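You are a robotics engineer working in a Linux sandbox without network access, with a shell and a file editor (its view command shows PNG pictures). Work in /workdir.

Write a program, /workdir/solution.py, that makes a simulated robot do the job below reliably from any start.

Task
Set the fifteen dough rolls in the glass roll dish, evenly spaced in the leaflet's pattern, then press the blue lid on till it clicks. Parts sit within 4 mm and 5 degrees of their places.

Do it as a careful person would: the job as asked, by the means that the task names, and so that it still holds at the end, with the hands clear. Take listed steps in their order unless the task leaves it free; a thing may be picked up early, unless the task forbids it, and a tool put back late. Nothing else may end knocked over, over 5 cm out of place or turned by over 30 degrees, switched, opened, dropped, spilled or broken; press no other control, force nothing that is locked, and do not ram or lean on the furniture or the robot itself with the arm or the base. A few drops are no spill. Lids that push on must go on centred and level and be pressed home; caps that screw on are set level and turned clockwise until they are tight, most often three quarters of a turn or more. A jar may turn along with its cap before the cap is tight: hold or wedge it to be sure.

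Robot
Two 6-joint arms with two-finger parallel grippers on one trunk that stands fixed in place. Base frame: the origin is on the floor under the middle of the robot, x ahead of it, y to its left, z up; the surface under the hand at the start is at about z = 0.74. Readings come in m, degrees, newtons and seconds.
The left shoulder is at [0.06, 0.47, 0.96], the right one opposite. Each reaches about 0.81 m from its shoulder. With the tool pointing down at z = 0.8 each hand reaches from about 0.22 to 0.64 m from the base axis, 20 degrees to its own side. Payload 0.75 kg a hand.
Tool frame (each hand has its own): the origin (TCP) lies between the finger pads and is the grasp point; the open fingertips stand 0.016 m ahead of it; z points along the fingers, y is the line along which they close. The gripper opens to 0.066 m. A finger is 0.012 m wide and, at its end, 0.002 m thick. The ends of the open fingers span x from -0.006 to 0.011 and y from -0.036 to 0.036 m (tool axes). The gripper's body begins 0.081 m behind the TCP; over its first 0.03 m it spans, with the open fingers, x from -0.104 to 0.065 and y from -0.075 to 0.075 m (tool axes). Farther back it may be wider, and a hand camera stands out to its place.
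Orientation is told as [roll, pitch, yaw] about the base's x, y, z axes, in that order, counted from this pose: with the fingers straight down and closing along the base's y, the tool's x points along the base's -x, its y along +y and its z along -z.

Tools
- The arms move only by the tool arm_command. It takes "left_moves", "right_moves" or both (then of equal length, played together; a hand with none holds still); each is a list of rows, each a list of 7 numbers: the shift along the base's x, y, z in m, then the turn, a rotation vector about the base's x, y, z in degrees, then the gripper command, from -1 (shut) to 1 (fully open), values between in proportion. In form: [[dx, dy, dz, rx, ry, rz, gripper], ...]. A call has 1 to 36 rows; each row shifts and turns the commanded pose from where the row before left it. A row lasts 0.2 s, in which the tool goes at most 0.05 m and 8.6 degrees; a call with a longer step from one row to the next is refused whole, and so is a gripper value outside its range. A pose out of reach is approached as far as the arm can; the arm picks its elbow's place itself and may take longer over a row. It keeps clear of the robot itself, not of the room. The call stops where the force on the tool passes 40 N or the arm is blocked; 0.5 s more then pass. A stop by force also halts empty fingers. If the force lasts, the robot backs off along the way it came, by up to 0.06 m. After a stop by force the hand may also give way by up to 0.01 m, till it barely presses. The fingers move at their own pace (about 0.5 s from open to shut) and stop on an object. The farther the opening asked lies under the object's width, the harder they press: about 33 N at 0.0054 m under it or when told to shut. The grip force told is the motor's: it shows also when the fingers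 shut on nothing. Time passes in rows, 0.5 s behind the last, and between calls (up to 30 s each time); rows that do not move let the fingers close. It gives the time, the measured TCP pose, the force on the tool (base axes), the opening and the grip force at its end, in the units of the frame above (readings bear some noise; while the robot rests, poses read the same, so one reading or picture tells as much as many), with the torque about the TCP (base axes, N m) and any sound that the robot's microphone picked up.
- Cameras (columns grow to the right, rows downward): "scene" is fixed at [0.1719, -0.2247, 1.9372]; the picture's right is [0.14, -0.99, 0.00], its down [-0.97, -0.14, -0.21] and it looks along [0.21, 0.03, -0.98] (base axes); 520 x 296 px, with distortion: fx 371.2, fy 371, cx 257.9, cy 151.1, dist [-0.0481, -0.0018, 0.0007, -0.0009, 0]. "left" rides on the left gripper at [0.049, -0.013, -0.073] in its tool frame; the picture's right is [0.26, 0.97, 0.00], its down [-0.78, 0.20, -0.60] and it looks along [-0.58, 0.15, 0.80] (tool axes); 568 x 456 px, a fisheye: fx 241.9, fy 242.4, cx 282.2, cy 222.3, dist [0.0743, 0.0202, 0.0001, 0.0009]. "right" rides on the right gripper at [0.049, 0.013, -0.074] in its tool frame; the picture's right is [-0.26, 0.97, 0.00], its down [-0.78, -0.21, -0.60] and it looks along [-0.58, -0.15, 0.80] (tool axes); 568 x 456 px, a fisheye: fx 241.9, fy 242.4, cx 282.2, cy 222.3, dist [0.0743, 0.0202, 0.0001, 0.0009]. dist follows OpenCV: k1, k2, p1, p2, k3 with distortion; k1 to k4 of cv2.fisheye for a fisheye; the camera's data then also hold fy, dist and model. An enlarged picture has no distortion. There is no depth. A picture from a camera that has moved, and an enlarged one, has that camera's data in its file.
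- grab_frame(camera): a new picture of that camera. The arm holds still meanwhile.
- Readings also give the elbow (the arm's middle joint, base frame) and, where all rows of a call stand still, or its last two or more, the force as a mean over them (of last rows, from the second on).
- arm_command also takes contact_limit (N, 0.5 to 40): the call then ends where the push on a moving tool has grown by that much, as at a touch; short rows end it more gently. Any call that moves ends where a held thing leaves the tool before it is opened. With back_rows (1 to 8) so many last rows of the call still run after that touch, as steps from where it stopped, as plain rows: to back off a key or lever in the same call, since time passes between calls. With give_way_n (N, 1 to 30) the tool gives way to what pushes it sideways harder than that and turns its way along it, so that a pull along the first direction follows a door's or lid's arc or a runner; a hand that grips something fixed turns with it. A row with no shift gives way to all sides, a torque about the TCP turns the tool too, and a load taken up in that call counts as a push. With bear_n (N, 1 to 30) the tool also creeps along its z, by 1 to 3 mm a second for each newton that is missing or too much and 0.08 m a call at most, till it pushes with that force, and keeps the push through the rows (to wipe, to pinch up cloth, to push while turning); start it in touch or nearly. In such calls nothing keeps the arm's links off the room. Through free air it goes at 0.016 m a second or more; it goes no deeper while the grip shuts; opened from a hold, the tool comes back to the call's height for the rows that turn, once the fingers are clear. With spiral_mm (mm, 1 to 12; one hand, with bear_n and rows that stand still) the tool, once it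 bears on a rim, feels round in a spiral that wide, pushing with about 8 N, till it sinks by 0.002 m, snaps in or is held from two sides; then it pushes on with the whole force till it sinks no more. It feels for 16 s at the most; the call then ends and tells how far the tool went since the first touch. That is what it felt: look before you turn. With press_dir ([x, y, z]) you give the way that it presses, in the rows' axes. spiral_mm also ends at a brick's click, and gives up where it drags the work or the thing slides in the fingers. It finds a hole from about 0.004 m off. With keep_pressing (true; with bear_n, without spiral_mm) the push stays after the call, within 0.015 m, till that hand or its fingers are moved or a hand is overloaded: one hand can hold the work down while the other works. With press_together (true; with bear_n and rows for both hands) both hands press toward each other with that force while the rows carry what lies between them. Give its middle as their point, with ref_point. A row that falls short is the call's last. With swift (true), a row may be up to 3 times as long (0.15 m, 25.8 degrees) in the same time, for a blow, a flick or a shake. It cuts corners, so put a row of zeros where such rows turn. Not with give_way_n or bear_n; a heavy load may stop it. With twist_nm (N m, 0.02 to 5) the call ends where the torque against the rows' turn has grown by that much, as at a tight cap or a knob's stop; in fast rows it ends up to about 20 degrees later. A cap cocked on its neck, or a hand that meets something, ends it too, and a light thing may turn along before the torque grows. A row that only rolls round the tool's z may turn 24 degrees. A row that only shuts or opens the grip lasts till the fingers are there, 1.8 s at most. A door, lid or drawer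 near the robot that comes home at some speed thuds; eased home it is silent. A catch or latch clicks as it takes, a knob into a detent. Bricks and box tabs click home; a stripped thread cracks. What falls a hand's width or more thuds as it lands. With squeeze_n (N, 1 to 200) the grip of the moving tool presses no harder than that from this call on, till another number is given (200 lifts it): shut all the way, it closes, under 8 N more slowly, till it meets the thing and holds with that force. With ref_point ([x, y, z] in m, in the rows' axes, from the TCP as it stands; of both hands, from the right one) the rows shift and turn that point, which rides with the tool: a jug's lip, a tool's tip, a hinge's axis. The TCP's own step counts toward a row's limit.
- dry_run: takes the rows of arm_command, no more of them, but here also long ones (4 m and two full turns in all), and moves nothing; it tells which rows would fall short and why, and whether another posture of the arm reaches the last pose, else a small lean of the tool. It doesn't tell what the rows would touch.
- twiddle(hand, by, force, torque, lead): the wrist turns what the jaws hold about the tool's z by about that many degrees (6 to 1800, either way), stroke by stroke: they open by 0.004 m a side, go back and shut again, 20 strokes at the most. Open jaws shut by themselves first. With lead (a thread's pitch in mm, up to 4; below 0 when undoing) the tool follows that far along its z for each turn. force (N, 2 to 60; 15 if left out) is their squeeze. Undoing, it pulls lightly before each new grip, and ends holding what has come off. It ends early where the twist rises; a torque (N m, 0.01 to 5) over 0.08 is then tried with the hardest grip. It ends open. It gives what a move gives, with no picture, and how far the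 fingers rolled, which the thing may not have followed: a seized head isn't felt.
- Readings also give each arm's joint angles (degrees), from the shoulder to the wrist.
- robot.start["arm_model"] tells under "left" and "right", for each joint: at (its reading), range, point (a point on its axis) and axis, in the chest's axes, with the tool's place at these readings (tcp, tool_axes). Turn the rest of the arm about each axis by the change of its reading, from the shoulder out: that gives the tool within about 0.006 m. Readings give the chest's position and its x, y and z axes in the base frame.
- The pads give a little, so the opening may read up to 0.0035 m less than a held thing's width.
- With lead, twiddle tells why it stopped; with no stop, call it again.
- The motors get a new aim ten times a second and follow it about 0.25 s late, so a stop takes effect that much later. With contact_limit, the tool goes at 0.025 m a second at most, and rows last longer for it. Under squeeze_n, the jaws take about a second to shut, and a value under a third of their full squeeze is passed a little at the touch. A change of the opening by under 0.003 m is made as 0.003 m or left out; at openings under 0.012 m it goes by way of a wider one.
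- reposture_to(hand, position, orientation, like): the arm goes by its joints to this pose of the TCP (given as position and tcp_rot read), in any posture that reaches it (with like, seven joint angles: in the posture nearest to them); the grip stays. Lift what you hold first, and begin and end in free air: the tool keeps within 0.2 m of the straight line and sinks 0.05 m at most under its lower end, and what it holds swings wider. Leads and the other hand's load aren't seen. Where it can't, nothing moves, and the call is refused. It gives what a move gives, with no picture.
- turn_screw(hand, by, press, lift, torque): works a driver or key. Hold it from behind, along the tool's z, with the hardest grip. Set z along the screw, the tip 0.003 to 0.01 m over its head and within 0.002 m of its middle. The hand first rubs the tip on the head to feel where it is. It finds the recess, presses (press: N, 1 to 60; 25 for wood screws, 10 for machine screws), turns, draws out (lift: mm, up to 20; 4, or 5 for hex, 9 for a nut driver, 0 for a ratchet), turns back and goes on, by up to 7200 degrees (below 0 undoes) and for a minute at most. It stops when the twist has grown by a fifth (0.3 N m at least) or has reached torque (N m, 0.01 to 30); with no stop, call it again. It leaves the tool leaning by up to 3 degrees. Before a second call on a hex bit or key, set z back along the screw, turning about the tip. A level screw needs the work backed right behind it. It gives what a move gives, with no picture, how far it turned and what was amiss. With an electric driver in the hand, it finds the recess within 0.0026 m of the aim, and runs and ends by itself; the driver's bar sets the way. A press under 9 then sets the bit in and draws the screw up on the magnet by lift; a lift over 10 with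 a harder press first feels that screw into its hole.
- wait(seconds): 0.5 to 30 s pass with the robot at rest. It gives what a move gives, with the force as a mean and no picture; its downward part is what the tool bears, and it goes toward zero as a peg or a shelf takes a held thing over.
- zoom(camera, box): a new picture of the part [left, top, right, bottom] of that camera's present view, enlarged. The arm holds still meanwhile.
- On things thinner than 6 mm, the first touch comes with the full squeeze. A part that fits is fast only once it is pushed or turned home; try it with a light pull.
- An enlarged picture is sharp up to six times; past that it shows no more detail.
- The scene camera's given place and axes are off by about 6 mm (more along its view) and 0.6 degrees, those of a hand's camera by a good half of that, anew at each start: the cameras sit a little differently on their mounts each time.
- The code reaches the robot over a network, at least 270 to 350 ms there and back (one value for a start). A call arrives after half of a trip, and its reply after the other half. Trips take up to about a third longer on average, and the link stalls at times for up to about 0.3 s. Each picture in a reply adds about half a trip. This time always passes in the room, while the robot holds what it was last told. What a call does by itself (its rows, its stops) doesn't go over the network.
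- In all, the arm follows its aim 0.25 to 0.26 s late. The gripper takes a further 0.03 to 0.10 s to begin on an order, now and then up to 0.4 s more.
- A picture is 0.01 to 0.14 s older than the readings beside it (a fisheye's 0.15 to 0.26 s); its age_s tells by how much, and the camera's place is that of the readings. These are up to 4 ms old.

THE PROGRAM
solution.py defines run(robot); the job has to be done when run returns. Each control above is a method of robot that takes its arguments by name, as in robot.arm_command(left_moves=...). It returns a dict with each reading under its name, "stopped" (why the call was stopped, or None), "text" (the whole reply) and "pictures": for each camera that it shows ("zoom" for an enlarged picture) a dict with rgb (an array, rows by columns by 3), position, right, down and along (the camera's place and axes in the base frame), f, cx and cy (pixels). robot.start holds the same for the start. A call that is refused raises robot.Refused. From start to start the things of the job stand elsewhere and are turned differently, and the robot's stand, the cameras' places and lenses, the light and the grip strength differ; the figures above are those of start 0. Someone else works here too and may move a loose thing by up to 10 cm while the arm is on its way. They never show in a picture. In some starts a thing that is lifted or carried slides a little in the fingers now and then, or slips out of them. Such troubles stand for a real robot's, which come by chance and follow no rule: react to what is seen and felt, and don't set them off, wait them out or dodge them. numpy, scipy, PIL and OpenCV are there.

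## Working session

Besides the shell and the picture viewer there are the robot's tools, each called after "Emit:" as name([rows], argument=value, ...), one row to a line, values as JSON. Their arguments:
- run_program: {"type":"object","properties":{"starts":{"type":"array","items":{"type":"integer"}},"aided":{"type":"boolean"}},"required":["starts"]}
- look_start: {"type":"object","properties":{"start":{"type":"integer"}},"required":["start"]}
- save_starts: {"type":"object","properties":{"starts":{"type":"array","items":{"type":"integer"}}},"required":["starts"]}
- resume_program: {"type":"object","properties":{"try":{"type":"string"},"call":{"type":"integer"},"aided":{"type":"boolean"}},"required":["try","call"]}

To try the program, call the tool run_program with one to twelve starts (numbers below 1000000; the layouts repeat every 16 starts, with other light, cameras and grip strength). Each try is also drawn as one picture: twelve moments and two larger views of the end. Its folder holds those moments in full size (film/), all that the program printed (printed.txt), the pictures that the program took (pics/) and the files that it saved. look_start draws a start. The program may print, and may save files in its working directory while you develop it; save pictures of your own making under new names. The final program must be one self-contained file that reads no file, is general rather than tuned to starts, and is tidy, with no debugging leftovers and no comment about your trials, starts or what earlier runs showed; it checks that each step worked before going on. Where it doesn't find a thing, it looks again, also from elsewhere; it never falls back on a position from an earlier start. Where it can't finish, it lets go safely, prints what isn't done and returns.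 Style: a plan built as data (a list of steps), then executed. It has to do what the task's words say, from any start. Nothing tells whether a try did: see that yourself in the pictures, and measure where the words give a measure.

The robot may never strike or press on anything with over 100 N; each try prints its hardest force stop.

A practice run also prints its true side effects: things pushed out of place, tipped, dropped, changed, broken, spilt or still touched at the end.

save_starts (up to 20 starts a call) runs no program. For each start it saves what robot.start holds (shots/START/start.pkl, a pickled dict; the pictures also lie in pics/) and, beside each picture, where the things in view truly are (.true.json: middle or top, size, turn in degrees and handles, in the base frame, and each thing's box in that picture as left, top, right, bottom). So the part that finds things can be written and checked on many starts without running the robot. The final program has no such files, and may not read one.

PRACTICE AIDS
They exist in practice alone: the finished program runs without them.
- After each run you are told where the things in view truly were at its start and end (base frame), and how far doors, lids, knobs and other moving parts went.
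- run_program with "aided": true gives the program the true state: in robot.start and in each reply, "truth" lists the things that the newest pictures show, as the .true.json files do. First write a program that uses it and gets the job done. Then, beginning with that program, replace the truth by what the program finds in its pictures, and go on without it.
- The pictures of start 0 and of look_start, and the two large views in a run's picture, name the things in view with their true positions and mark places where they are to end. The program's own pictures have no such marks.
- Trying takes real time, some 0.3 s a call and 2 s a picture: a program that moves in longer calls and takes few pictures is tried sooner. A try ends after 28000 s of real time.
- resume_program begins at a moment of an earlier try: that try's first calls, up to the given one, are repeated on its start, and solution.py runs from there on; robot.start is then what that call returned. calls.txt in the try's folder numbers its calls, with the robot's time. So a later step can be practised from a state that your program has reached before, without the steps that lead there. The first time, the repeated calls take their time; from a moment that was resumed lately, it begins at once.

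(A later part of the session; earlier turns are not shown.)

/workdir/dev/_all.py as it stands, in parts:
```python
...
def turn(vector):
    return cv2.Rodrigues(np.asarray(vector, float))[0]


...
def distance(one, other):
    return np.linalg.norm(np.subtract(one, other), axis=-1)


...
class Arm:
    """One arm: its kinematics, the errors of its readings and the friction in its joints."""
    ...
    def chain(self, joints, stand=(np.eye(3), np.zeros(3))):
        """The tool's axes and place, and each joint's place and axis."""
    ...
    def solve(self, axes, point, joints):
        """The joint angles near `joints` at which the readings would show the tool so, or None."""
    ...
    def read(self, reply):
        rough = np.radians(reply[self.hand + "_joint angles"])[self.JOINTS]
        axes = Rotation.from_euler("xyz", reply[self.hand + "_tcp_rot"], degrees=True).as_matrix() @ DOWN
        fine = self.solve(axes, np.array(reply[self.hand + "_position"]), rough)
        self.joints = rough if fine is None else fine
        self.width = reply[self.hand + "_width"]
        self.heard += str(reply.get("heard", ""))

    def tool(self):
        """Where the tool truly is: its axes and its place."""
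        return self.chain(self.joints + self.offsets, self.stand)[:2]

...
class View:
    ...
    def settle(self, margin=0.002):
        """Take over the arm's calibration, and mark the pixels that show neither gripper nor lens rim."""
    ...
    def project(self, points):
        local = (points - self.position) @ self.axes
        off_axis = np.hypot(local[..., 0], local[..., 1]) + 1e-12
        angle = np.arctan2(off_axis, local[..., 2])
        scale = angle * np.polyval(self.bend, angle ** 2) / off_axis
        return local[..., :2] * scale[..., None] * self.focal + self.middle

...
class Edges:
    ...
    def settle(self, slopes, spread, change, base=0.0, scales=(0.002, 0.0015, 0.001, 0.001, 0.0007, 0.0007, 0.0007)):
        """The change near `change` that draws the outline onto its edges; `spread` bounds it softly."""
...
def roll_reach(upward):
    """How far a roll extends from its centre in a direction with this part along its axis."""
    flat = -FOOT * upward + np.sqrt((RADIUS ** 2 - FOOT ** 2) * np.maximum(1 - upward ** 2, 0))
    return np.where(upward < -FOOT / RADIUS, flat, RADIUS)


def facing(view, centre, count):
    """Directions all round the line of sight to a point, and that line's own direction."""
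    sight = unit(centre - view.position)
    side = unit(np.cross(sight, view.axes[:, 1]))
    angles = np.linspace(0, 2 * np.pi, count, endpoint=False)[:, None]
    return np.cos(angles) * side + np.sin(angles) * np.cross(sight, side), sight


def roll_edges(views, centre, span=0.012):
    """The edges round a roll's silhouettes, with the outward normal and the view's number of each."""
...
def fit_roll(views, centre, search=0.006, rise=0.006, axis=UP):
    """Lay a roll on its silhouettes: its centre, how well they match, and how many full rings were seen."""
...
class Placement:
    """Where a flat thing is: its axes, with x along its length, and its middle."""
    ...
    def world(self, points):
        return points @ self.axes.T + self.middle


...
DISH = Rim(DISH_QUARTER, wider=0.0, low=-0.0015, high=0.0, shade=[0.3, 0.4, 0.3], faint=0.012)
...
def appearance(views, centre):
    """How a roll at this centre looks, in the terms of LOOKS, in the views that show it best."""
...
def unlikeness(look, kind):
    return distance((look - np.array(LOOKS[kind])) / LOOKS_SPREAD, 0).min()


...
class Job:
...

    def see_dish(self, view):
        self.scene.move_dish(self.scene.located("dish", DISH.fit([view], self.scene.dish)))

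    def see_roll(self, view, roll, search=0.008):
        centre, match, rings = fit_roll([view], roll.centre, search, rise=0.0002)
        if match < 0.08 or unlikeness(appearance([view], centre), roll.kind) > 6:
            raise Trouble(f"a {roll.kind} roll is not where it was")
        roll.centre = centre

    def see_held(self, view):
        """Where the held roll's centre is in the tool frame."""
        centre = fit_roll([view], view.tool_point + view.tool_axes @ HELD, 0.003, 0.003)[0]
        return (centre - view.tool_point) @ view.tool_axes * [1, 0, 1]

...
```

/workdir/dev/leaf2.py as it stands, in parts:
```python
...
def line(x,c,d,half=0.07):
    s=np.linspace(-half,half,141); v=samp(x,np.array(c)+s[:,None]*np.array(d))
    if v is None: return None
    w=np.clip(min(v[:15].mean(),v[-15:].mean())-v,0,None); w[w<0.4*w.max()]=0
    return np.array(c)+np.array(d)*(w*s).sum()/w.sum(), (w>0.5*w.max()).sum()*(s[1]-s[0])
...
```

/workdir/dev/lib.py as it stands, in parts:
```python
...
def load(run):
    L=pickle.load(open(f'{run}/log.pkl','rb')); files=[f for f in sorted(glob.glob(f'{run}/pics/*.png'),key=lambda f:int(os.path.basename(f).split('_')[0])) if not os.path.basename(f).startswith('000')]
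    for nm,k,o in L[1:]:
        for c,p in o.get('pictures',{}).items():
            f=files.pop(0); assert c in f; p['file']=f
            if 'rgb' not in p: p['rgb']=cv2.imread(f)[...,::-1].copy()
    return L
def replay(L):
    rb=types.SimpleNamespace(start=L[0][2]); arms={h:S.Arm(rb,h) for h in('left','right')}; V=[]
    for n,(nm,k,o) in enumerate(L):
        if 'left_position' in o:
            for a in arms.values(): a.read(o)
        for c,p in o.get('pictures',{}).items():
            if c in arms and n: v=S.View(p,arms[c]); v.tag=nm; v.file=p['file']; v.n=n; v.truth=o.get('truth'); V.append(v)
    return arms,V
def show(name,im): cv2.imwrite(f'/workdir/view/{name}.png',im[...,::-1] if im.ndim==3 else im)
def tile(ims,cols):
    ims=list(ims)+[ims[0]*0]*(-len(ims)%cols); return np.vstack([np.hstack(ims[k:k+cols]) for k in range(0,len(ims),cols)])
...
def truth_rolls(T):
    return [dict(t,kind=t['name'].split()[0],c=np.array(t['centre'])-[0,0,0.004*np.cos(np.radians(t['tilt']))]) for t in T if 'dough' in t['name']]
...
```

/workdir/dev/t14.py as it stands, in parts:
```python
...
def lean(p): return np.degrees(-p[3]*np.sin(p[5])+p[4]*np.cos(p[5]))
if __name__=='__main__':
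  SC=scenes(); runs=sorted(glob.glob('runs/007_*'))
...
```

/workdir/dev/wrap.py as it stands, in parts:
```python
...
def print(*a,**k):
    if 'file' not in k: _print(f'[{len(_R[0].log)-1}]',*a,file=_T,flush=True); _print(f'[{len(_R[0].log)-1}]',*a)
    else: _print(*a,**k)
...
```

Emit:
run_program(starts=[2,8], aided=true)

```text
start 2: the program ran to its end; ended at 1063 s after 513 calls; force stops 0; side effects: roll poppy12 is still touched; picture: runs/008_start2/film.png
truly, at the start (base frame, m): glass roll dish middle [0.366, -0.363, 0.767], turned -92.0 degrees; rye dough roll middle [0.616, 0.071, 0.758], turned 149.0 degrees; white dough roll middle [0.245, -0.082, 0.77], turned -40.0 degrees; poppy seed dough roll middle [0.616, -0.086, 0.758], turned 139.0 degrees; white dough roll middle [0.388, -0.012, 0.77], turned 81.0 degrees; rye dough roll middle [0.245, 0.064, 0.77], turned 110.0 degrees; white dough roll middle [0.583, -0.336, 0.758], turned -2.0 degrees; poppy seed dough roll middle [0.546, -0.161, 0.758], turned -80.0 degrees; rye dough roll middle [0.568, -0.236, 0.758], turned -41.0 degrees; poppy seed dough roll middle [0.541, -0.083, 0.77], turned -109.0 degrees; white dough roll middle [0.241, -0.007, 0.77], turned 0.0 degrees; rye dough roll middle [0.312, -0.084, 0.77], turned 50.0 degrees; white dough roll middle [0.463, 0.163, 0.758], turned 161.0 degrees; poppy seed dough roll middle [0.309, 0.155, 0.758], turned -47.0 degrees; white dough roll middle [0.425, -0.094, 0.77], turned -169.0 degrees; rye dough roll middle [0.494, -0.011, 0.77], turned 176.0 degrees
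truly, at the end (base frame, m): glass roll dish middle [0.366, -0.363, 0.767], turned -92.0 degrees; rye dough roll middle [0.616, 0.071, 0.758], turned 149.0 degrees; white dough roll middle [0.369, -0.248, 0.763], turned -98.0 degrees; poppy seed dough roll middle [0.616, -0.086, 0.758], turned 139.0 degrees; white dough roll middle [0.323, -0.097, 0.77], turned 145.0 degrees; rye dough roll middle [0.299, -0.478, 0.763], turned -164.0 degrees; white dough roll middle [0.301, -0.418, 0.763], turned -6.0 degrees; poppy seed dough roll middle [0.367, -0.305, 0.763], turned 57.0 degrees; rye dough roll middle [0.433, -0.249, 0.763], turned -55.0 degrees; poppy seed dough roll middle [0.304, -0.361, 0.763], turned -14.0 degrees; white dough roll middle [0.304, -0.303, 0.763], turned -104.0 degrees; rye dough roll middle [0.306, -0.246, 0.763], turned 125.0 degrees; white dough roll middle [0.463, 0.163, 0.758], turned 161.0 degrees; poppy seed dough roll middle [0.428, -0.361, 0.805], turned -79.0 degrees; white dough roll middle [0.43, -0.306, 0.763], turned 150.0 degrees; rye dough roll middle [0.426, -0.479, 0.763], turned 78.0 degrees
[239] set roll 6: the dish was not found
[306] set roll 6: tilted
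[512] Traceback (most recent call last):
  File "solution.py", line 1073, in run
    try: _run(r)
         ~~~~^^^
  File "solution.py", line 1017, in run
    step()
    ~~~~^^
  File "solution.py", line 1058, in g
    try: out=f(self,*a,**k); note['out']=_plain(out); return out
             ~^^^^^^^^^^^^^
  File "solution.py", line 992, in set_roll
    self.leave(arm, roll, carry.leave, lambda: scene.place(number), 0.002)
    ~~~~~~~~~~^^^^^^^^^^^^^^^^^^^^^^^^^^^^^^^^^^^^^^^^^^^^^^^^^^^^^^^^^^^^
  File "solution.py", line 1058, in g
    try: out=f(self,*a,**k); note['out']=_plain(out); return out
             ~^^^^^^^^^^^^^
  File "solution.py", line 946, in leave
    arm.trim(pose[:3], across, upright)
    ~~~~~~~~^^^^^^^^^^^^^^^^^^^^^^^^^^^
  File "solution.py", line 1058, in g
    try: out=f(self,*a,**k); note['out']=_plain(out); return out
             ~^^^^^^^^^^^^^
  File "solution.py", line 205, in trim
    self.send([self.joints + way + self.lag_toward(way, self.order - self.joints)] * 3)
    ~~~~~~~~~^^^^^^^^^^^^^^^^^^^^^^^^^^^^^^^^^^^^^^^^^^^^^^^^^^^^^^^^^^^^^^^^^^^^^^^^^^
  File "solution.py", line 164, in send
    reply = self.robot.arm_command(**{self.hand + "_moves": np.round(rows, 6).tolist()}, **options)
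  File "solution.py", line 1033, in call
    o=getattr(s._r,name)(**k); s.log.append((name,k,s._strip(o))); s.truth=o.get('truth',s.truth)
           ~~~~~~~~~~~~^^
Refused: row 1 steps farther than a row can; nothing moved

calls 513 cpu 40s

start 8: the program ran to its end; ended at 824 s after 362 calls; force stops 0; side effects: none; picture: runs/008_start8/film.png
truly, at the start (base frame, m): glass roll dish middle [0.357, -0.36, 0.767], turned -92.0 degrees; rye dough roll middle [0.454, -0.01, 0.77], turned 91.0 degrees; white dough roll middle [0.304, -0.089, 0.77], turned 112.0 degrees; poppy seed dough roll middle [0.614, -0.056, 0.758], turned -99.0 degrees; white dough roll middle [0.356, 0.148, 0.758], turned 78.0 degrees; rye dough roll middle [0.268, 0.145, 0.758], turned 80.0 degrees; white dough roll middle [0.385, -0.096, 0.77], turned 0.0 degrees; poppy seed dough roll middle [0.379, -0.027, 0.77], turned 139.0 degrees; rye dough roll middle [0.46, 0.052, 0.77], turned 13.0 degrees; poppy seed dough roll middle [0.456, -0.097, 0.77], turned -30.0 degrees; white dough roll middle [0.241, -0.007, 0.77], turned 0.0 degrees; rye dough roll middle [0.553, -0.197, 0.758], turned 42.0 degrees; white dough roll middle [0.527, 0.146, 0.758], turned -108.0 degrees; poppy seed dough roll middle [0.343, 0.073, 0.77], turned -151.0 degrees; white dough roll middle [0.445, 0.157, 0.758], turned -146.0 degrees; rye dough roll middle [0.603, 0.057, 0.758], turned 79.0 degrees
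truly, at the end (base frame, m): glass roll dish middle [0.357, -0.36, 0.767], turned -92.0 degrees; rye dough roll middle [0.454, -0.01, 0.77], turned 91.0 degrees; white dough roll middle [0.361, -0.243, 0.763], turned 129.0 degrees; poppy seed dough roll middle [0.614, -0.056, 0.758], turned -99.0 degrees; white dough roll middle [0.356, 0.148, 0.758], turned 78.0 degrees; rye dough roll middle [0.268, 0.145, 0.758], turned 80.0 degrees; white dough roll middle [0.294, -0.301, 0.763], turned -43.0 degrees; poppy seed dough roll middle [0.294, -0.356, 0.763], turned -38.0 degrees; rye dough roll middle [0.46, 0.052, 0.77], turned 13.0 degrees; poppy seed dough roll middle [0.359, -0.301, 0.763], turned -123.0 degrees; white dough roll middle [0.422, -0.304, 0.763], turned -164.0 degrees; rye dough roll middle [0.293, -0.233, 0.763], turned 103.0 degrees; white dough roll middle [0.527, 0.146, 0.758], turned -108.0 degrees; poppy seed dough roll middle [0.343, 0.073, 0.77], turned -151.0 degrees; white dough roll middle [0.445, 0.157, 0.758], turned -146.0 degrees; rye dough roll middle [0.603, 0.057, 0.758], turned 79.0 degrees
[60] set roll 1: the right hand does not hold the roll
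[245] set roll 6: the dish was not found
[309] set roll 6: the dish was not found
[362] set roll 6: the right hand cannot bring a rye roll to its place
calls 363 cpu 46s
```

```bash
cd /workdir && cat runs/008_start2/trace.txt | cut -c1-200 | head; cat runs/008_start8/trace.txt | cut -c1-200 | head -20
cat > dev/an.py <<'E'
import sys; sys.path.insert(0,'dev')
from lib import *
def notes(run): return pickle.load(open(run+'/notes.pkl','rb'))
def views(run):
    """views with the calibration valid at their time"""
    L=load(run); N=notes(run); arms,V=replay(L); cals=[(n['n0'],n['cal']) for n in N if 'cal' in n]
    for v in V:
        c=[c for n0,c in cals if n0<v.n][-1]
        for h,(o,m,st) in c.items(): arms[h].offsets,arms[h].mount,arms[h].stand=o,m,st
        v.settle()
    return L,N,arms,{v.n:v for v in V}
def truth_at(L,n):
    while 'truth' not in L[n][2]: n-=1
    return L[n][2]['truth']
def mm(x): return ' '.join('%.1f'%(1000*a) for a in x)
if __name__=='__main__':
    run=sys.argv[1]; L=pickle.load(open(run+'/log.pkl','rb')); N=notes(run); a,b=(int(sys.argv[2]),int(sys.argv[3])) if len(sys.argv)>2 else (0,1e9)
    for n in N:
        if not a<=n['n0']<=b: continue
        k=n['name']; s=f"{n['n0']}-{n['n1']} {k} "
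        if k=='trim': s='      '+s+n['hand'][0]+' err '+mm(n['tool'][1]-n['args'][0])
        elif k=='see_roll': s='    '+s+n['args'][1]['kind']+' moved '+mm(n['after'][1]['centre']-n['args'][1]['centre'])
        elif k=='see_held': s='    '+s+mm(n.get('out',[]))
        elif k=='see_dish': s='    '+s+mm(n['dish']['middle'])+' %.2f'%np.degrees(np.arctan2(n['dish']['axes'][1,0],n['dish']['axes'][0,0]))
        elif k in('take','leave'): s='  '+s+f"{n['args'][0]} {n['args'][1]['kind']} {n['args'][1]['centre'].round(3)} {np.degrees(n['args'][2][3:]).round()}"+(f" -> {n['args'][3].round(3)}" if k=='leave' else '')
        print(s,'!! '+n['trouble'] if 'trouble' in n else '')
E
python3 dev/an.py runs/008_start8 0 250
```

```text
[239] set roll 6: the dish was not found
[306] set roll 6: tilted
[512] Traceback (most recent call last):
  File "solution.py", line 1073, in run
    try: _run(r)
         ~~~~^^^
  File "solution.py", line 1017, in run
    step()
    ~~~~^^
  File "solution.py", line 1058, in g
[60] set roll 1: the right hand does not hold the roll
[245] set roll 6: the dish was not found
[309] set roll 6: the dish was not found
[362] set roll 6: the right hand cannot bring a rye roll to its place
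0-53 survey  
53-60 set_roll  !! the right hand does not hold the roll
  53-60 take right white [ 0.299 -0.092  0.766] [-0.  0. 58.] !! the right hand does not hold the roll
    55-55 see_roll white moved -6.6 -11.9 -0.0 
      56-56 trim r err -1.2 -0.5 0.4 
    57-57 see_roll white moved -2.9 -1.4 -0.0 
      58-59 trim r err -0.1 0.2 -0.5 
60-113 recover  
61-113 survey  
113-132 set_roll  
  113-121 take right white [ 0.315 -0.066  0.766] [-0.  0. 58.] 
    115-115 see_roll white moved -0.0 0.2 0.0 
      116-116 trim r err -1.2 0.2 -0.9 
    117-117 see_roll white moved -0.4 0.1 0.0 
      118-119 trim r err 0.2 -0.6 -0.3 
  121-131 leave right white [ 0.315 -0.066  0.766] [-0.  0. 77.] -> [ 0.356 -0.247  0.758] 
    123-123 see_dish 350.0 -361.6 794.3 87.13 
    123-123 see_held -2.5 0.0 7.5 
      124-124 trim r err -0.9 -0.7 1.9 
      125-128 trim r err -0.7 -0.1 -0.8 
    129-129 see_held -2.8 -0.0 7.4 
      129-129 trim r err -0.6 0.3 -0.7 
    132-132 see_dish 349.9 -362.7 794.4 87.16 
    132-132 see_roll white moved -0.0 1.1 0.0 
132-148 set_roll  
  132-140 take right white [ 0.38  -0.1    0.767] [-0.  0. 49.] 
    134-134 see_roll white moved 0.2 0.4 -0.0 
      135-135 trim r err -0.6 -0.8 -0.3 
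    136-136 see_roll white moved -0.2 0.1 -0.0 
      137-138 trim r err 0.0 -0.5 0.1 
  140-147 leave right white [ 0.38  -0.1    0.766] [-0.  0.  6.] -> [ 0.289 -0.302  0.758] 
    142-142 see_dish 350.5 -363.0 794.3 87.26 
    142-142 see_held -0.6 -0.0 10.1 
      143-143 trim r err 0.4 -0.4 1.6 
      144-144 trim r err -0.4 -0.5 0.6 
    145-145 see_held -0.6 -0.0 10.4 
      145-145 trim r err -0.3 -0.5 0.2 
    148-148 see_dish 350.6 -362.7 794.3 87.28 
    148-148 see_roll white moved -1.2 -2.0 0.0 
148-169 set_roll  
  148-156 take right white [ 0.237 -0.009  0.767] [ -0.  -0. 169.] 
    150-150 see_roll white moved 0.2 0.0 0.0 
      151-151 trim r err 1.0 0.1 -0.3 
    152-152 see_roll white moved 0.1 -0.2 0.0 
      153-154 trim r err -0.7 -0.7 -0.9 
  156-168 leave right white [ 0.237 -0.01   0.766] [-0.  0.  4.] -> [ 0.417 -0.308  0.758] 
    158-158 see_dish 350.3 -362.4 794.2 87.35 
    158-158 see_held 0.6 -0.0 9.2 
      159-161 trim r err -0.2 0.8 -0.0 
      162-165 trim r err 0.0 -0.2 0.6 
    166-166 see_held 0.7 -0.0 9.3 
      166-166 trim r err 0.0 -0.2 0.5 
    169-169 see_dish 350.5 -362.2 794.2 87.44 
    169-169 see_roll white moved -1.2 -0.8 0.0 
169-204 set_roll  
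  169-177 take right poppy [ 0.451 -0.101  0.765] [-0.  0. 43.] 
    171-171 see_roll poppy moved 0.3 -0.6 -0.0 
      172-172 trim r err -0.2 1.3 0.5 
    173-173 see_roll poppy moved -0.1 0.2 -0.0 
      174-175 trim r err -0.3 -0.9 0.4 
  177-185 leave right poppy [ 0.451 -0.101  0.766] [  0.   0. -51.] -> [ 0.353 -0.304  0.758] 
    179-179 see_dish 350.8 -362.5 794.2 87.22 
    179-179 see_held -1.3 0.0 10.2 
      180-180 trim r err -1.1 -0.2 1.7 
      181-182 trim r err -0.3 -0.6 -0.2 
    183-183 see_held -1.1 0.0 10.0 
      183-183 trim r err -0.4 -0.4 -0.0 
    186-186 see_dish 350.8 -362.2 794.3 87.23 
    186-186 see_roll poppy moved -3.0 -1.0 0.0 
  186-194 take right poppy [ 0.351 -0.305  0.758] [ 4. -5. 40.] 
    188-188 see_roll poppy moved 0.1 -0.2 0.0 
      189-189 trim r err -1.3 -0.8 -0.4 
    190-190 see_roll poppy moved 0.0 0.4 -0.0 
      191-192 trim r err 0.2 1.3 -0.2 
  194-203 leave right poppy [ 0.351 -0.305  0.758] [ 4. -5. 39.] -> [ 0.354 -0.304  0.758] 
    196-196 see_dish 350.2 -362.7 794.2 87.15 
    196-196 see_held -0.5 -0.0 9.7 
      197-197 trim r err -0.2 0.0 1.0 
      198-200 trim r err 0.2 -0.1 0.3 
    201-201 see_held -0.5 -0.0 9.3 
      201-201 trim r err 0.2 -0.1 0.7 
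    204-204 see_dish 351.2 -361.6 794.3 87.25 
    204-204 see_roll poppy moved 0.0 -1.1 -0.0 
204-232 set_roll  
  204-214 take right poppy [ 0.375 -0.031  0.766] [-10. -10. 134.] 
    206-206 see_roll poppy moved 1.2 1.1 -0.0 
      207-207 trim r err 0.3 -0.1 -0.7 
    208-208 see_roll poppy moved -0.3 -0.0 -0.0 
      209-212 trim r err -0.1 -0.0 0.3 
  214-231 leave right poppy [ 0.376 -0.03   0.766] [ 10.  10. -44.] -> [ 0.287 -0.359  0.758] 
    217-217 see_dish 351.2 -362.9 794.2 87.19 
    217-217 see_held -0.1 -0.0 10.9 
      218-219 trim r err -0.4 -0.3 1.4 
      220-228 trim r err 0.3 0.3 0.5 
    229-229 see_held 0.2 -0.0 10.6 
      229-229 trim r err 0.2 0.5 0.9 
    232-232 see_dish 350.8 -363.2 794.2 87.23 
    232-232 see_roll poppy moved 1.2 1.4 0.0 
232-245 set_roll  !! the dish was not found
  232-243 take right rye [ 0.547 -0.202  0.754] [14. -3. 79.] 
    234-234 see_roll rye moved 0.2 -0.0 0.0 
      235-235 trim r err 0.0 1.0 -0.6 
    236-236 see_roll rye moved -0.2 0.1 0.0 
      237-241 trim r err -0.5 -0.3 -1.3 
  243-245 leave right rye [ 0.547 -0.202  0.754] [ 10.  10. 134.] -> [ 0.293 -0.244  0.758] !! the dish was not found
    245-245 see_dish 350.8 -363.2 794.2 87.23 !! the dish was not found
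245-298 recover  
246-298 survey  
```

```bash
cd /workdir && cat > dev/ov.py <<'E'
import sys; sys.path.insert(0,'dev')
from an import *
def overlay(v,N):
    im=v.rgb.copy(); im[v.clear==0]=(im[v.clear==0]*0.75).astype(np.uint8)
    d=[n for n in N if 'dish' in n and n['n1']<=v.n]
    if d:
        P=S.Placement(**d[-1]['dish'])
        for p in v.project(P.world(S.DISH.points[::2])): cv2.circle(im,tuple(p.round().astype(int).tolist()),1,(0,255,255),-1)
    for n in N:
        cs=[]
        if n['n0']==v.n and n['name']=='see_roll': cs=[(n['args'][1]['centre'],(255,0,0)),(n['after'][1]['centre'],(0,255,0))]
        if n['n0']==v.n and n['name']=='see_held' and 'out' in n: cs=[(v.tool_point+v.tool_axes@n['out'],(0,255,0))]
        for c,col in cs:
            r,s=S.facing(v,c,24); t=S.RADIUS/S.distance(c,v.position)
            for p in v.project(c+S.RADIUS*(r*np.sqrt(1-t*t)-t*s)): cv2.circle(im,tuple(p.round().astype(int).tolist()),1,col,-1)
    cv2.putText(im,str(v.n),(5,20),0,0.7,(255,255,0),2); return im
if __name__=='__main__':
    L,N,arms,V=views(sys.argv[1]); show('a',tile([overlay(V[int(n)],N) for n in sys.argv[2:]],3))
E
python3 dev/ov.py runs/008_start8 55 57 123 183 186 245
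```

```text
(no output)
```

View /workdir/view/a.png

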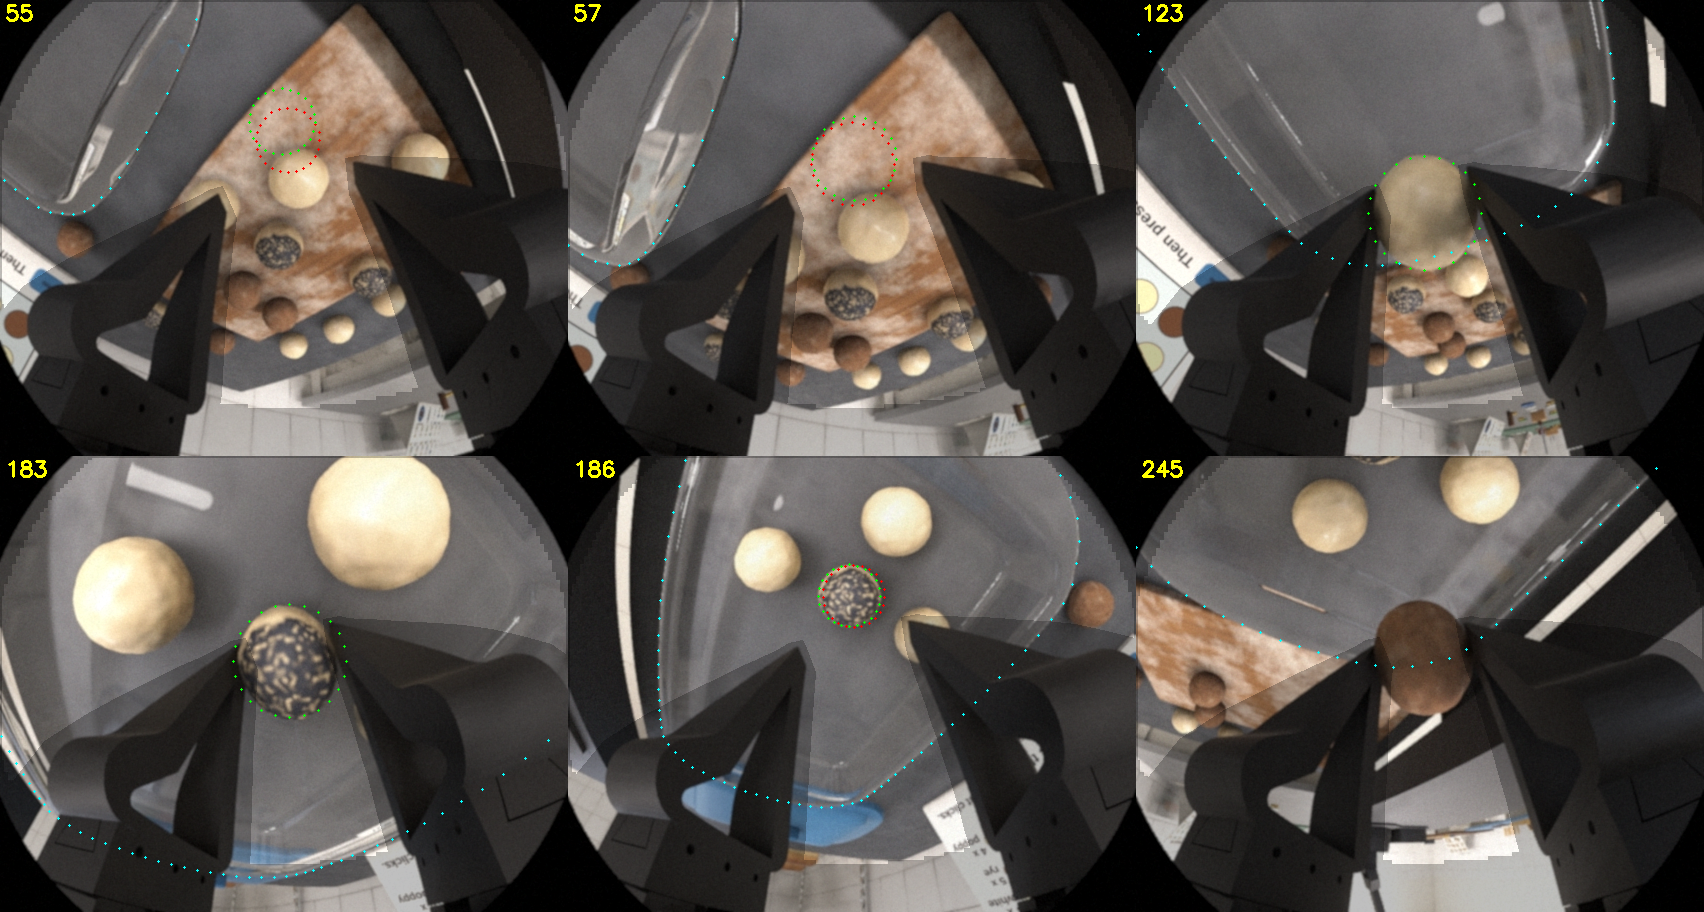

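```bash
cd /workdir && cat > dev/pl.py <<'E'
import sys; sys.path.insert(0,'dev')
from an import *
def frame(L,N,n):
    """truth -> my frame, from the last survey before n"""
    s=[x for x in N if 'scene' in x and x['n1']<=n][-1]; T={}
    for k in range(s['n0'],s['n1']+1):
        for t in truth_rolls(L[k][2].get('truth',[])): T[tuple(np.round(t['c'][:2],2))]=t['c']
    T=np.array(list(T.values())); C=np.array([r['centre'] for r in s['scene']['rolls']]); A=T[[np.argmin(S.distance(T,c)) for c in C]]; w=np.ones(len(A))
    for _ in range(5):
        ma,mc=np.average(A,0,w),np.average(C,0,w); R=Ro.align_vectors(C-mc,A-ma,weights=w)[0].as_matrix(); sh=mc-R@ma; w=1/(1+(np.linalg.norm(A@R.T+sh-C,axis=1)/0.0015)**2)
    return lambda c:R@c+sh
def near(L,n,f,p):
    T=truth_rolls(L[n][2]['truth']); t=min(T,key=lambda t:S.distance(f(t['c']),p)); return f(t['c']),t
if __name__=='__main__':
  for run in sys.argv[1:]:
    L,N,arms,V=views(run)
    for n in N:
        if n['name']=='leave' and 'trouble' not in n:
            hs=[x for x in N if x['name']=='see_held' and n['n0']<=x['n0']<=n['n1']]; sr=[x for x in N if x['name']=='see_roll' and x['n0']==n['n1']+1]
            if len(hs)<2 or not sr: continue
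            f=frame(L,N,n['n0']); g=n['after'][3]; v=V[hs[-1]['n0']]; est=v.tool_point+v.tool_axes@hs[-1]['out']; A=S.turn(S.UP*n['args'][2][5])
            c1,t1=near(L,v.n,f,g); c2,t2=near(L,sr[0]['n0'],f,g); a=arms[n['args'][0]]; cal=[x['cal'] for x in N if 'cal' in x and x['n1']<=n['n0']][-1][a.hand]; a.offsets,a.mount,a.stand=cal
            a.read(L[n['n1']-2][2]); p0=a.tool()[1]; a.read(L[n['n1']-1][2]); p1=a.tool()[1]
            print(run[-7:],n['n0'],t1['kind'][0],np.degrees(n['args'][2][3:]).round(),'held',mm(hs[-1]['out'][[0,2]]),'| true-est',mm((c1-est)@A),'tilt',t1['tilt'],'| release',mm((c2-c1)@A),'tcp',mm((p1-p0)@A),'| end',mm(((c2-g)@A)[:2]),'seen-true',mm(((sr[0]['after'][1]['centre']-c2)@A)[:2]))
E
python3 dev/pl.py runs/008_start8 runs/008_start2; python3 dev/an.py runs/008_start2 470 520
```

```text
    470-470 see_held -0.2 -0.0 10.1 
      470-473 trim r err 0.7 -0.1 -0.9 
    476-476 see_dish 367.5 -363.8 793.2 88.36 
    476-476 see_roll poppy moved 2.0 0.2 -0.0 
476-501 set_roll  
  476-483 take right rye [ 0.496 -0.011  0.766] [ 15. -14.  46.] 
    478-478 see_roll rye moved 0.0 -0.5 0.0 
      479-479 trim r err 0.9 0.4 0.1 
    480-480 see_roll rye moved 0.2 -0.0 0.0 
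      481-481 trim r err -0.3 -0.1 -0.7 
  483-500 leave right rye [ 0.496 -0.012  0.766] [-16. -13. -52.] -> [ 0.428 -0.481  0.757] 
    485-485 see_dish 368.3 -363.2 793.2 88.30 
    485-485 see_held -1.8 0.0 9.1 
      486-486 trim r err 0.7 -1.2 0.9 
      487-496 trim r err -0.9 -0.9 3.4 
    497-497 see_held -1.5 0.0 9.2 
      497-498 trim r err 0.3 0.2 -0.5 
    501-501 see_dish 368.6 -363.1 793.3 88.30 
    501-501 see_roll rye moved -0.3 0.7 0.0 
501-512 set_roll  
  501-509 take right poppy [0.312 0.156 0.754] [ 32. -13.  68.] 
    503-503 see_roll poppy moved -0.3 -1.8 -0.0 
      504-504 trim r err 0.8 -0.8 -1.4 
    505-505 see_roll poppy moved 0.2 0.6 0.0 
      506-507 trim r err 0.7 0.3 0.8 
  509-512 leave right poppy [0.312 0.155 0.754] [ 20. -28.  36.] -> [ 0.433 -0.365  0.757] 
    511-511 see_dish 367.4 -362.7 793.3 88.47 
    511-511 see_held -1.3 -0.0 8.9 
      512-512 trim r err 1.2 2.6 1.2 Traceback (most recent call last):
  File "/workdir/dev/pl.py", line 23, in <module>
    a.read(L[n['n1']-2][2]); p0=a.tool()[1]; a.read(L[n['n1']-1][2]); p1=a.tool()[1]
    ~~~~~~^^^^^^^^^^^^^^^^^
  File "/workdir/dev/_all.py", line 143, in read
    rough = np.radians(reply[self.hand + "_joint angles"])[self.JOINTS]
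                       ~~~~~^^^^^^^^^^^^^^^^^^^^^^^^^^^^^
KeyError: 'right_joint angles'
```

```bash
cd /workdir && sed -i "s/a.read(L\[n\['n1'\]-2\]\[2\])/a.read([o for _,_,o in L[:n['n1']-1] if 'left_width' in o][-1])/" dev/pl.py && python3 dev/pl.py runs/008_start8 runs/008_start2; python3 - <<'E'
import pickle,numpy as np
np.set_printoptions(precision=4,suppress=True,linewidth=200)
L=pickle.load(open('/workdir/runs/008_start2/log.pkl','rb'))
for n in (509,510,512):
    nm,k,o=L[n]; print(n,nm,o.get('right_joint angles'),o.get('right_position'),o.get('right_tcp_rot'),np.array(k['right_moves'])[-3:])
E
```

```text
_start8 121 w [-0.  0. 77.] held -2.8 7.4 | true-est -1.4 1.0 1.0 tilt 1 | release 0.2 -1.0 -2.0 tcp 0.2 -0.3 1.1 | end -1.0 0.7 seen-true 0.9 -0.5
_start8 140 w [-0.  0.  6.] held -0.6 10.4 | true-est -1.5 -0.3 0.9 tilt 0 | release -0.1 -1.0 -3.0 tcp -0.0 0.3 -0.2 | end -2.1 -1.8 seen-true 0.8 0.1
_start8 156 w [-0.  0.  4.] held 0.7 9.3 | true-est -2.5 -0.2 1.8 tilt 0 | release 1.0 -0.1 -4.0 tcp 1.0 0.5 0.4 | end -1.5 -0.5 seen-true 0.4 0.1
_start8 177 p [  0.   0. -51.] held -1.1 10.0 | true-est -1.4 -1.0 1.3 tilt 0 | release -0.5 -2.2 -3.0 tcp 0.6 0.4 -0.3 | end -1.9 -3.8 seen-true 0.5 1.1
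_start8 194 p [ 4. -5. 39.] held -0.5 9.3 | true-est -1.9 0.7 0.6 tilt 1 | release 1.4 0.1 -3.0 tcp -1.1 0.5 0.0 | end -0.3 0.6 seen-true 1.1 -1.1
_start8 214 p [ 10.  10. -44.] held 0.2 10.6 | true-est -1.3 -0.9 0.2 tilt 1 | release 0.7 0.7 -3.0 tcp 0.1 1.1 0.4 | end -0.7 0.3 seen-true 0.7 0.9
_start2 60 w [-0.  0. 85.] held 0.1 8.7 | true-est -0.6 -0.5 0.8 tilt 1 | release 1.1 -0.9 -3.0 tcp 1.0 -2.2 0.9 | end 1.0 -1.8 seen-true -0.5 -0.8
_start2 81 w [-0.  0. 85.] held -0.4 7.8 | true-est -0.5 -0.7 0.9 tilt 1 | release -0.1 1.0 -2.0 tcp 0.1 -0.1 0.5 | end -0.6 0.1 seen-true 0.0 -0.4
_start2 99 r [ 10.   9. 132.] held 0.9 10.6 | true-est -0.2 -0.6 1.0 tilt 1 | release -0.7 0.7 -5.0 tcp -0.1 0.1 -0.1 | end -0.6 -0.4 seen-true -0.1 0.1
_start2 120 w [  8.  11. -36.] held -1.6 7.9 | true-est -0.9 0.1 1.3 tilt 1 | release 0.4 -2.2 -2.0 tcp 0.0 -0.4 -0.1 | end -0.3 -2.2 seen-true 0.5 -0.5
_start2 138 w [  8.  11. -36.] held -0.6 9.9 | true-est -0.7 0.4 1.2 tilt 1 | release -2.4 -1.8 -2.0 tcp -0.5 -0.6 -0.5 | end -3.2 -1.7 seen-true 1.4 0.2
_start2 154 w [ 12.  17. -36.] held -0.5 9.6 | true-est -0.9 0.6 1.2 tilt 0 | release 0.8 0.6 -5.0 tcp 0.0 0.3 0.2 | end -0.5 0.8 seen-true 1.2 0.2
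_start2 181 w [-0.  0.  4.] held -2.7 7.6 | true-est -0.1 0.9 1.0 tilt 1 | release -1.0 0.1 -2.0 tcp -0.3 -0.2 -0.4 | end -1.1 0.6 seen-true 0.7 -0.7
_start2 200 w [-0.  0.  2.] held -0.9 8.5 | true-est -2.2 0.7 3.3 tilt 0 | release -2.0 -0.9 -4.0 tcp -0.1 0.3 -0.1 | end -4.6 -0.4 seen-true 1.4 -1.4
_start2 218 w [-0.  0.  2.] held -1.2 9.8 | true-est -2.0 1.1 1.8 tilt 1 | release 2.0 -0.1 -2.0 tcp -0.6 -0.4 -0.9 | end 0.1 1.3 seen-true 1.3 -1.0
_start2 367 r [11. -9. 50.] held -1.7 8.8 | true-est -0.8 -0.5 0.3 tilt 1 | release 0.8 0.6 -3.0 tcp -0.6 0.4 0.0 | end -0.2 0.0 seen-true 0.4 -0.3
_start2 402 r [-10.   9.  48.] held 0.2 12.1 | true-est 0.6 0.3 0.1 tilt 5 | release -0.1 -1.4 -1.0 tcp -0.5 0.4 -0.9 | end 0.7 -1.1 seen-true -0.7 0.6
_start2 419 p [ 7. -0. 88.] held -1.1 9.6 | true-est -0.2 -0.7 2.2 tilt 1 | release -0.1 2.0 -2.0 tcp -0.4 1.0 -0.1 | end -0.3 1.8 seen-true -0.9 0.8
_start2 436 p [-0.  0. 48.] held 1.0 10.6 | true-est 0.4 -0.7 0.9 tilt 0 | release 0.0 0.0 -3.0 tcp -0.4 -0.9 0.2 | end -0.0 -0.2 seen-true -0.2 -0.1
_start2 456 p [ 17.  12. 124.] held -0.2 10.1 | true-est -1.7 -1.9 1.5 tilt 1 | release -0.6 -0.8 -1.0 tcp -0.1 -0.3 0.2 | end -2.2 -2.0 seen-true 0.7 0.9
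_start2 483 r [-16. -13. -52.] held -1.5 9.2 | true-est -1.6 1.0 1.8 tilt 2 | release 0.6 0.8 -6.0 tcp -0.3 -0.1 -0.3 | end -1.0 0.6 seen-true 0.5 -0.2
509 arm_command [67.5, 50.9, 0.0, 58.6, 1.8, 36.7, 0.0] [0.3104, 0.1454, 0.8367] [2.1, -33.8, 65.7] [[-0.0007 -0.0003  0.0113  0.0018 -0.039   0.1441 -1.    ]
 [-0.0006 -0.0002  0.0088  0.0013 -0.0308  0.1139 -1.    ]
 [ 0.      0.      0.      0.      0.      0.     -1.    ]]
510 arm_command [6.8, 5.0, 0.0, 135.5, 74.3, 16.4, -95.2] [0.4367, -0.3698, 0.8642] [-0.1, -37.9, 33.3] [[ 0.  0.  0.  0.  0.  0. -1.]
 [ 0.  0.  0.  0.  0.  0. -1.]
 [ 0.  0.  0.  0.  0.  0. -1.]]
512 arm_command [6.4, 14.9, 0.0, 137.3, 104.1, 17.0, -126.2] [0.4272, -0.3717, 0.8066] [2.1, -35.6, 31.9] [[-0.0019  0.0011 -0.0089  0.315   0.4202  0.1943 -1.    ]
 [-0.0011 -0.0003 -0.0069 -0.0511  0.2889 -0.0362 -1.    ]
 [ 0.      0.      0.      0.      0.      0.     -1.    ]]
```

```bash
cd /workdir && cat > dev/jt.py <<'E'
import sys; sys.path.insert(0,'dev')
from an import *
run=sys.argv[1]; L=pickle.load(open(run+'/log.pkl','rb')); rb=types.SimpleNamespace(start=L[0][2]); a=S.Arm(rb,'right'); R,p=a.chain(a.order)[:2]; lo,hi=int(sys.argv[2]),int(sys.argv[3])
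for n,(nm,k,o) in enumerate(L):
    if 'right_moves' in k:
        for r in k['right_moves']: p=p+r[:3]; R=S.turn(np.radians(r[3:6]))@R
        j0=a.joints; a.read(o); od=a.solve(R,p,a.joints)
        if lo<=n<=hi: print(n,len(k['right_moves']),'dq',np.degrees(a.joints-j0).round(2),'lag',np.degrees(od-a.joints).round(2),'p',mm(a.tool()[1]),'w %.4f %.1f'%(a.width,o['right_gripper_force']))
    elif lo<=n<=hi and nm=='grab_frame':
        pic=o['pictures']['right']; Rt,pt=a.tool(); print(n,'look: cam in tool',mm(Rt.T@(pic['position']-pt)))
E
python3 dev/jt.py runs/008_start2 58 74;python3 dev/jt.py runs/008_start2 484 500
```

```text
58 6 dq [ 0.05  4.94  1.12 -0.46 -5.98  0.9 ] lag [ 0.25 -0.75  0.12 -0.34  0.01  0.4 ] p 244.8 -86.0 775.4 w 0.0562 0.2
59 2 dq [ 0.23  0.09  0.14 -0.45 -0.37  0.44] lag [ 0.02 -0.84 -0.02  0.12  0.37 -0.04] p 244.3 -85.8 774.2 w 0.0360 9.9
60 8 dq [-0.33 -9.61 -3.34  1.14 13.15 -1.39] lag [-0.09 -2.17 -0.81 -0.02  0.48 -0.  ] p 243.1 -84.7 860.1 w 0.0367 5.4
61 17 dq [-28.38  -6.99  12.91  -0.83  -6.64  30.5 ] lag [-0.31 -1.18 -0.31 -0.04  0.32  0.24] p 367.6 -247.5 853.2 w 0.0367 5.3
62 look: cam in tool 48.7 12.3 -73.8
63 6 dq [-0.49  6.19  1.77  0.54 -7.37 -0.34] lag [-0.16 -0.45 -0.27  0.06  0.55  0.05] p 368.5 -249.8 805.2 w 0.0367 5.3
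64 5 dq [-0.07  4.83  0.55  0.11 -5.31 -0.28] lag [ 0.29 -0.6  -0.04 -0.7   0.07  0.89] p 368.9 -250.4 771.2 w 0.0367 4.9
65 3 dq [ 0.02  0.41 -0.03 -0.05 -0.73  0.05] lag [ 0.32 -0.75 -0.01 -0.65  0.42  0.85] p 370.1 -249.6 768.6 w 0.0367 5.1
66 3 dq [-0.02 -0.05  0.24 -0.07  0.37 -0.07] lag [ 0.39 -0.7  -0.25 -0.58  0.78  0.91] p 367.8 -251.5 768.1 w 0.0367 5.5
67 3 dq [ 0.3  -0.34  0.04 -0.31  0.06  0.65] lag [ 0.17 -1.96 -0.29 -0.27 -0.1   0.26] p 367.5 -250.1 770.2 w 0.0367 5.4
68 3 dq [-0.15  0.01 -0.19  0.14 -0.15 -0.46] lag [-0.04 -1.97 -0.1  -0.42 -0.35  0.72] p 369.5 -249.5 770.8 w 0.0367 5.4
69 look: cam in tool 48.6 12.4 -73.9
70 2 dq [ 0.02 -0.16  0.05 -0.36 -0.62  0.29] lag [-0.06 -1.81 -0.15 -0.06  0.27  0.43] p 371.8 -248.8 771.7 w 0.0461 0.2
71 8 dq [ -0.03 -10.96  -1.62   0.72  13.98  -0.02] lag [ 0.04 -1.66 -1.21 -0.1   0.92  0.39] p 363.1 -251.5 850.4 w 0.0461 0.1
72 look: cam in tool 48.5 12.2 -74.0
73 7 dq [-0.08  0.93 -2.07 -0.6   0.61  0.21] lag [ 0.14 -0.54 -0.86 -0.25  0.61  0.28] p 372.4 -247.7 852.8 w 0.0558 0.0
74 look: cam in tool 48.8 12.4 -74.0
484 25 dq [-37.99 -40.71  71.24 -30.68 -18.06  83.67] lag [-0.2  -1.83 -0.37  0.49  0.69 -0.65] p 424.6 -480.7 855.3 w 0.0367 5.1
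485 look: cam in tool 47.9 13.1 -73.7
486 7 dq [ 0.26  7.6   1.67 -5.72 -6.73  7.06] lag [ 0.17 -0.75 -0.3   0.98  0.82 -0.97] p 421.2 -479.3 805.7 w 0.0367 4.6
487 6 dq [ 0.12  6.18  0.47 -7.28 -5.14  8.37] lag [ 0.13 -0.71 -0.31  0.98  0.79 -0.75] p 420.5 -478.8 769.5 w 0.0367 4.6
488 3 dq [-0.04  0.58 -0.02 -0.09 -0.45  0.3 ] lag [-0.26 -0.95 -0.29  1.07  0.77 -1.06] p 419.9 -478.3 765.9 w 0.0367 5.2
489 3 dq [-0.1  -0.41  0.02 -0.14  0.38  0.39] lag [-0.28 -2.11 -0.31  1.21  0.89 -1.44] p 420.3 -479.8 768.5 w 0.0367 4.9
490 3 dq [-0.16  0.31  0.01  0.02 -0.29 -0.26] lag [-0.11 -0.89 -0.31  1.19  0.41 -1.19] p 419.9 -480.2 766.5 w 0.0367 4.5
491 3 dq [ 0.05 -0.04  0.07  0.23 -0.5  -0.34] lag [ 0.2  -0.86 -0.38  0.95  0.69 -0.84] p 420.5 -478.5 766.3 w 0.0367 5.1
492 3 dq [ 0.06 -0.62 -0.04 -0.06  0.42 -0.  ] lag [ 0.13 -1.77 -0.35  1.01  0.92 -0.84] p 421.9 -478.9 770.4 w 0.0367 4.9
493 3 dq [ 0.26 -0.01  0.08  0.44  0.78 -0.22] lag [ 0.15 -1.75 -0.42  0.57  0.71 -0.62] p 419.0 -478.8 770.1 w 0.0367 5.4
494 3 dq [-0.16 -0.01 -0.09  0.06 -0.72 -0.05] lag [-0.19 -1.78 -0.34  0.51  0.39 -0.57] p 421.4 -477.9 770.3 w 0.0367 5.3
495 3 dq [-0.08 -0.07  0.19 -0.77  0.12  0.64] lag [-0.14 -1.71 -0.53  1.28  1.06 -1.21] p 420.6 -479.7 770.5 w 0.0367 5.0
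496 3 dq [ 0.05 -0.02 -0.04  0.43  0.38 -0.26] lag [ 0.14 -1.68 -0.49  0.85  0.75 -0.95] p 419.6 -479.8 770.6 w 0.0367 5.0
497 look: cam in tool 48.3 13.0 -73.8
498 3 dq [-0.32  0.52  0.05 -0.21 -1.36  0.16] lag [-0.15 -0.48 -0.55  1.06  0.6  -1.11] p 421.0 -479.0 767.1 w 0.0367 4.2
499 2 dq [-0.01  0.02  0.03  0.16 -0.05 -0.14] lag [-0.14 -0.5  -0.57  0.9   0.65 -0.97] p 420.7 -478.8 766.8 w 0.0457 0.0
500 8 dq [  0.41 -13.59  -2.55  14.67  13.81 -17.32] lag [ 0.19 -1.79 -1.24  0.34  1.05 -0.45] p 421.2 -476.4 851.7 w 0.0457 0.1
```

```bash
cd /workdir && cat > dev/t16.py <<'E'
import sys; sys.path.insert(0,'dev')
from pl import *
rng=np.random.default_rng(0); T={};F={}; rad={}
for run in sys.argv[1:]:
    L,N,arms,V=views(run)
    for n in N:
        if n['name']!='see_roll': continue
        v=V[n['n0']]; f=frame(L,N,n['n0']); c,t=near(L,v.n,f,n['args'][1]['centre']); kind=n['args'][1]['kind']; all_=[f(x['c']) for x in truth_rolls(L[v.n][2]['truth'])]
        if t['kind']!=kind or t['tilt']>3: continue
        def ev(q):
            cc,m,r=S.fit_roll([v],q,0.008,0.0002); look=S.appearance([v],cc); return cc,[m,S.unlikeness(look,kind),r]+list(look)
        cc,e=ev(c+np.r_[rng.uniform(-.003,.003,2),0]); T.setdefault(kind,[]).append(e+[S.distance(cc,c)*1000])
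        E,nn,_=S.roll_edges([v],cc,0.004); o=E.steps[E.strengths.argmax(1)]-S.roll_reach(nn[:,2]); rad.setdefault(kind,[]).append(np.mean(np.clip(o,-.0015,.0015))*1000)
        for _ in range(6):
            ang=rng.uniform(0,6.3); q=c+rng.uniform(0.015,0.06)*np.array([np.cos(ang),np.sin(ang),0]); cc,e=ev(q)
            if min(S.distance(cc,u) for u in all_)>0.005 and e[2]>0.7: F.setdefault(kind,[]).append(e)
im=np.full((500,1500,3),255,np.uint8)
for k,kind in enumerate(T):
    t=np.array(T[kind]); f=np.array(F[kind]); print(kind,len(t),'radius off',np.percentile(rad[kind],[10,50,90]).round(2),'\n true',np.percentile(t,[0,50,100],axis=0).T.round(2).tolist(),'\n false',len(f),np.percentile(f,[0,50,100],axis=0).T.round(2).tolist()[:3])
    for A,col in((f,(255,0,0)),(t,(0,150,0))):
        for e in A: cv2.circle(im,(500*k+int(e[0]*500)+20,490-int(min(e[1],12)*40)),2,col,-1)
    cv2.putText(im,kind,(500*k+300,20),0,0.7,(0,0,0),2)
    for x in np.arange(0,0.9,0.1): cv2.line(im,(500*k+20+int(x*500),490),(500*k+20+int(x*500),480),(0,0,0))
    for y in range(12): cv2.line(im,(500*k+10,490-40*y),(500*k+20,490-40*y),(0,0,0))
show('a',im)
E
python3 dev/t16.py runs/008_start8 runs/008_start2
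```

```text
white 37 radius off [0.01 0.11 0.37] 
 true [[0.44, 0.75, 0.84], [0.38, 2.44, 5.11], [1.0, 1.0, 1.0], [0.43, 0.64, 0.82], [-0.12, -0.05, 0.1], [0.01, 0.14, 0.2], [0.01, 0.02, 0.03], [0.06, 0.78, 1.86]] 
 false 191 [[-0.06, 0.07, 0.22], [1.06, 5.0, 11.07], [0.72, 1.0, 1.0]]
poppy 20 radius off [-0.92 -0.75 -0.5 ] 
 true [[0.15, 0.35, 0.45], [0.6, 1.61, 2.98], [1.0, 1.0, 1.0], [-0.33, 0.09, 0.21], [0.04, 0.06, 0.08], [0.03, 0.06, 0.08], [0.1, 0.13, 0.17], [0.14, 1.13, 1.74]] 
 false 104 [[0.0, 0.06, 0.14], [0.67, 2.99, 5.57], [0.72, 1.0, 1.0]]
rye 16 radius off [-0.25 -0.06  0.11] 
 true [[0.22, 0.65, 0.73], [0.52, 0.95, 2.52], [1.0, 1.0, 1.0], [-0.29, 0.02, 0.22], [0.23, 0.25, 0.28], [0.22, 0.24, 0.29], [0.03, 0.03, 0.04], [0.08, 0.65, 1.11]] 
 false 82 [[-0.05, 0.07, 0.24], [0.38, 5.09, 8.18], [0.72, 1.0, 1.0]]
```

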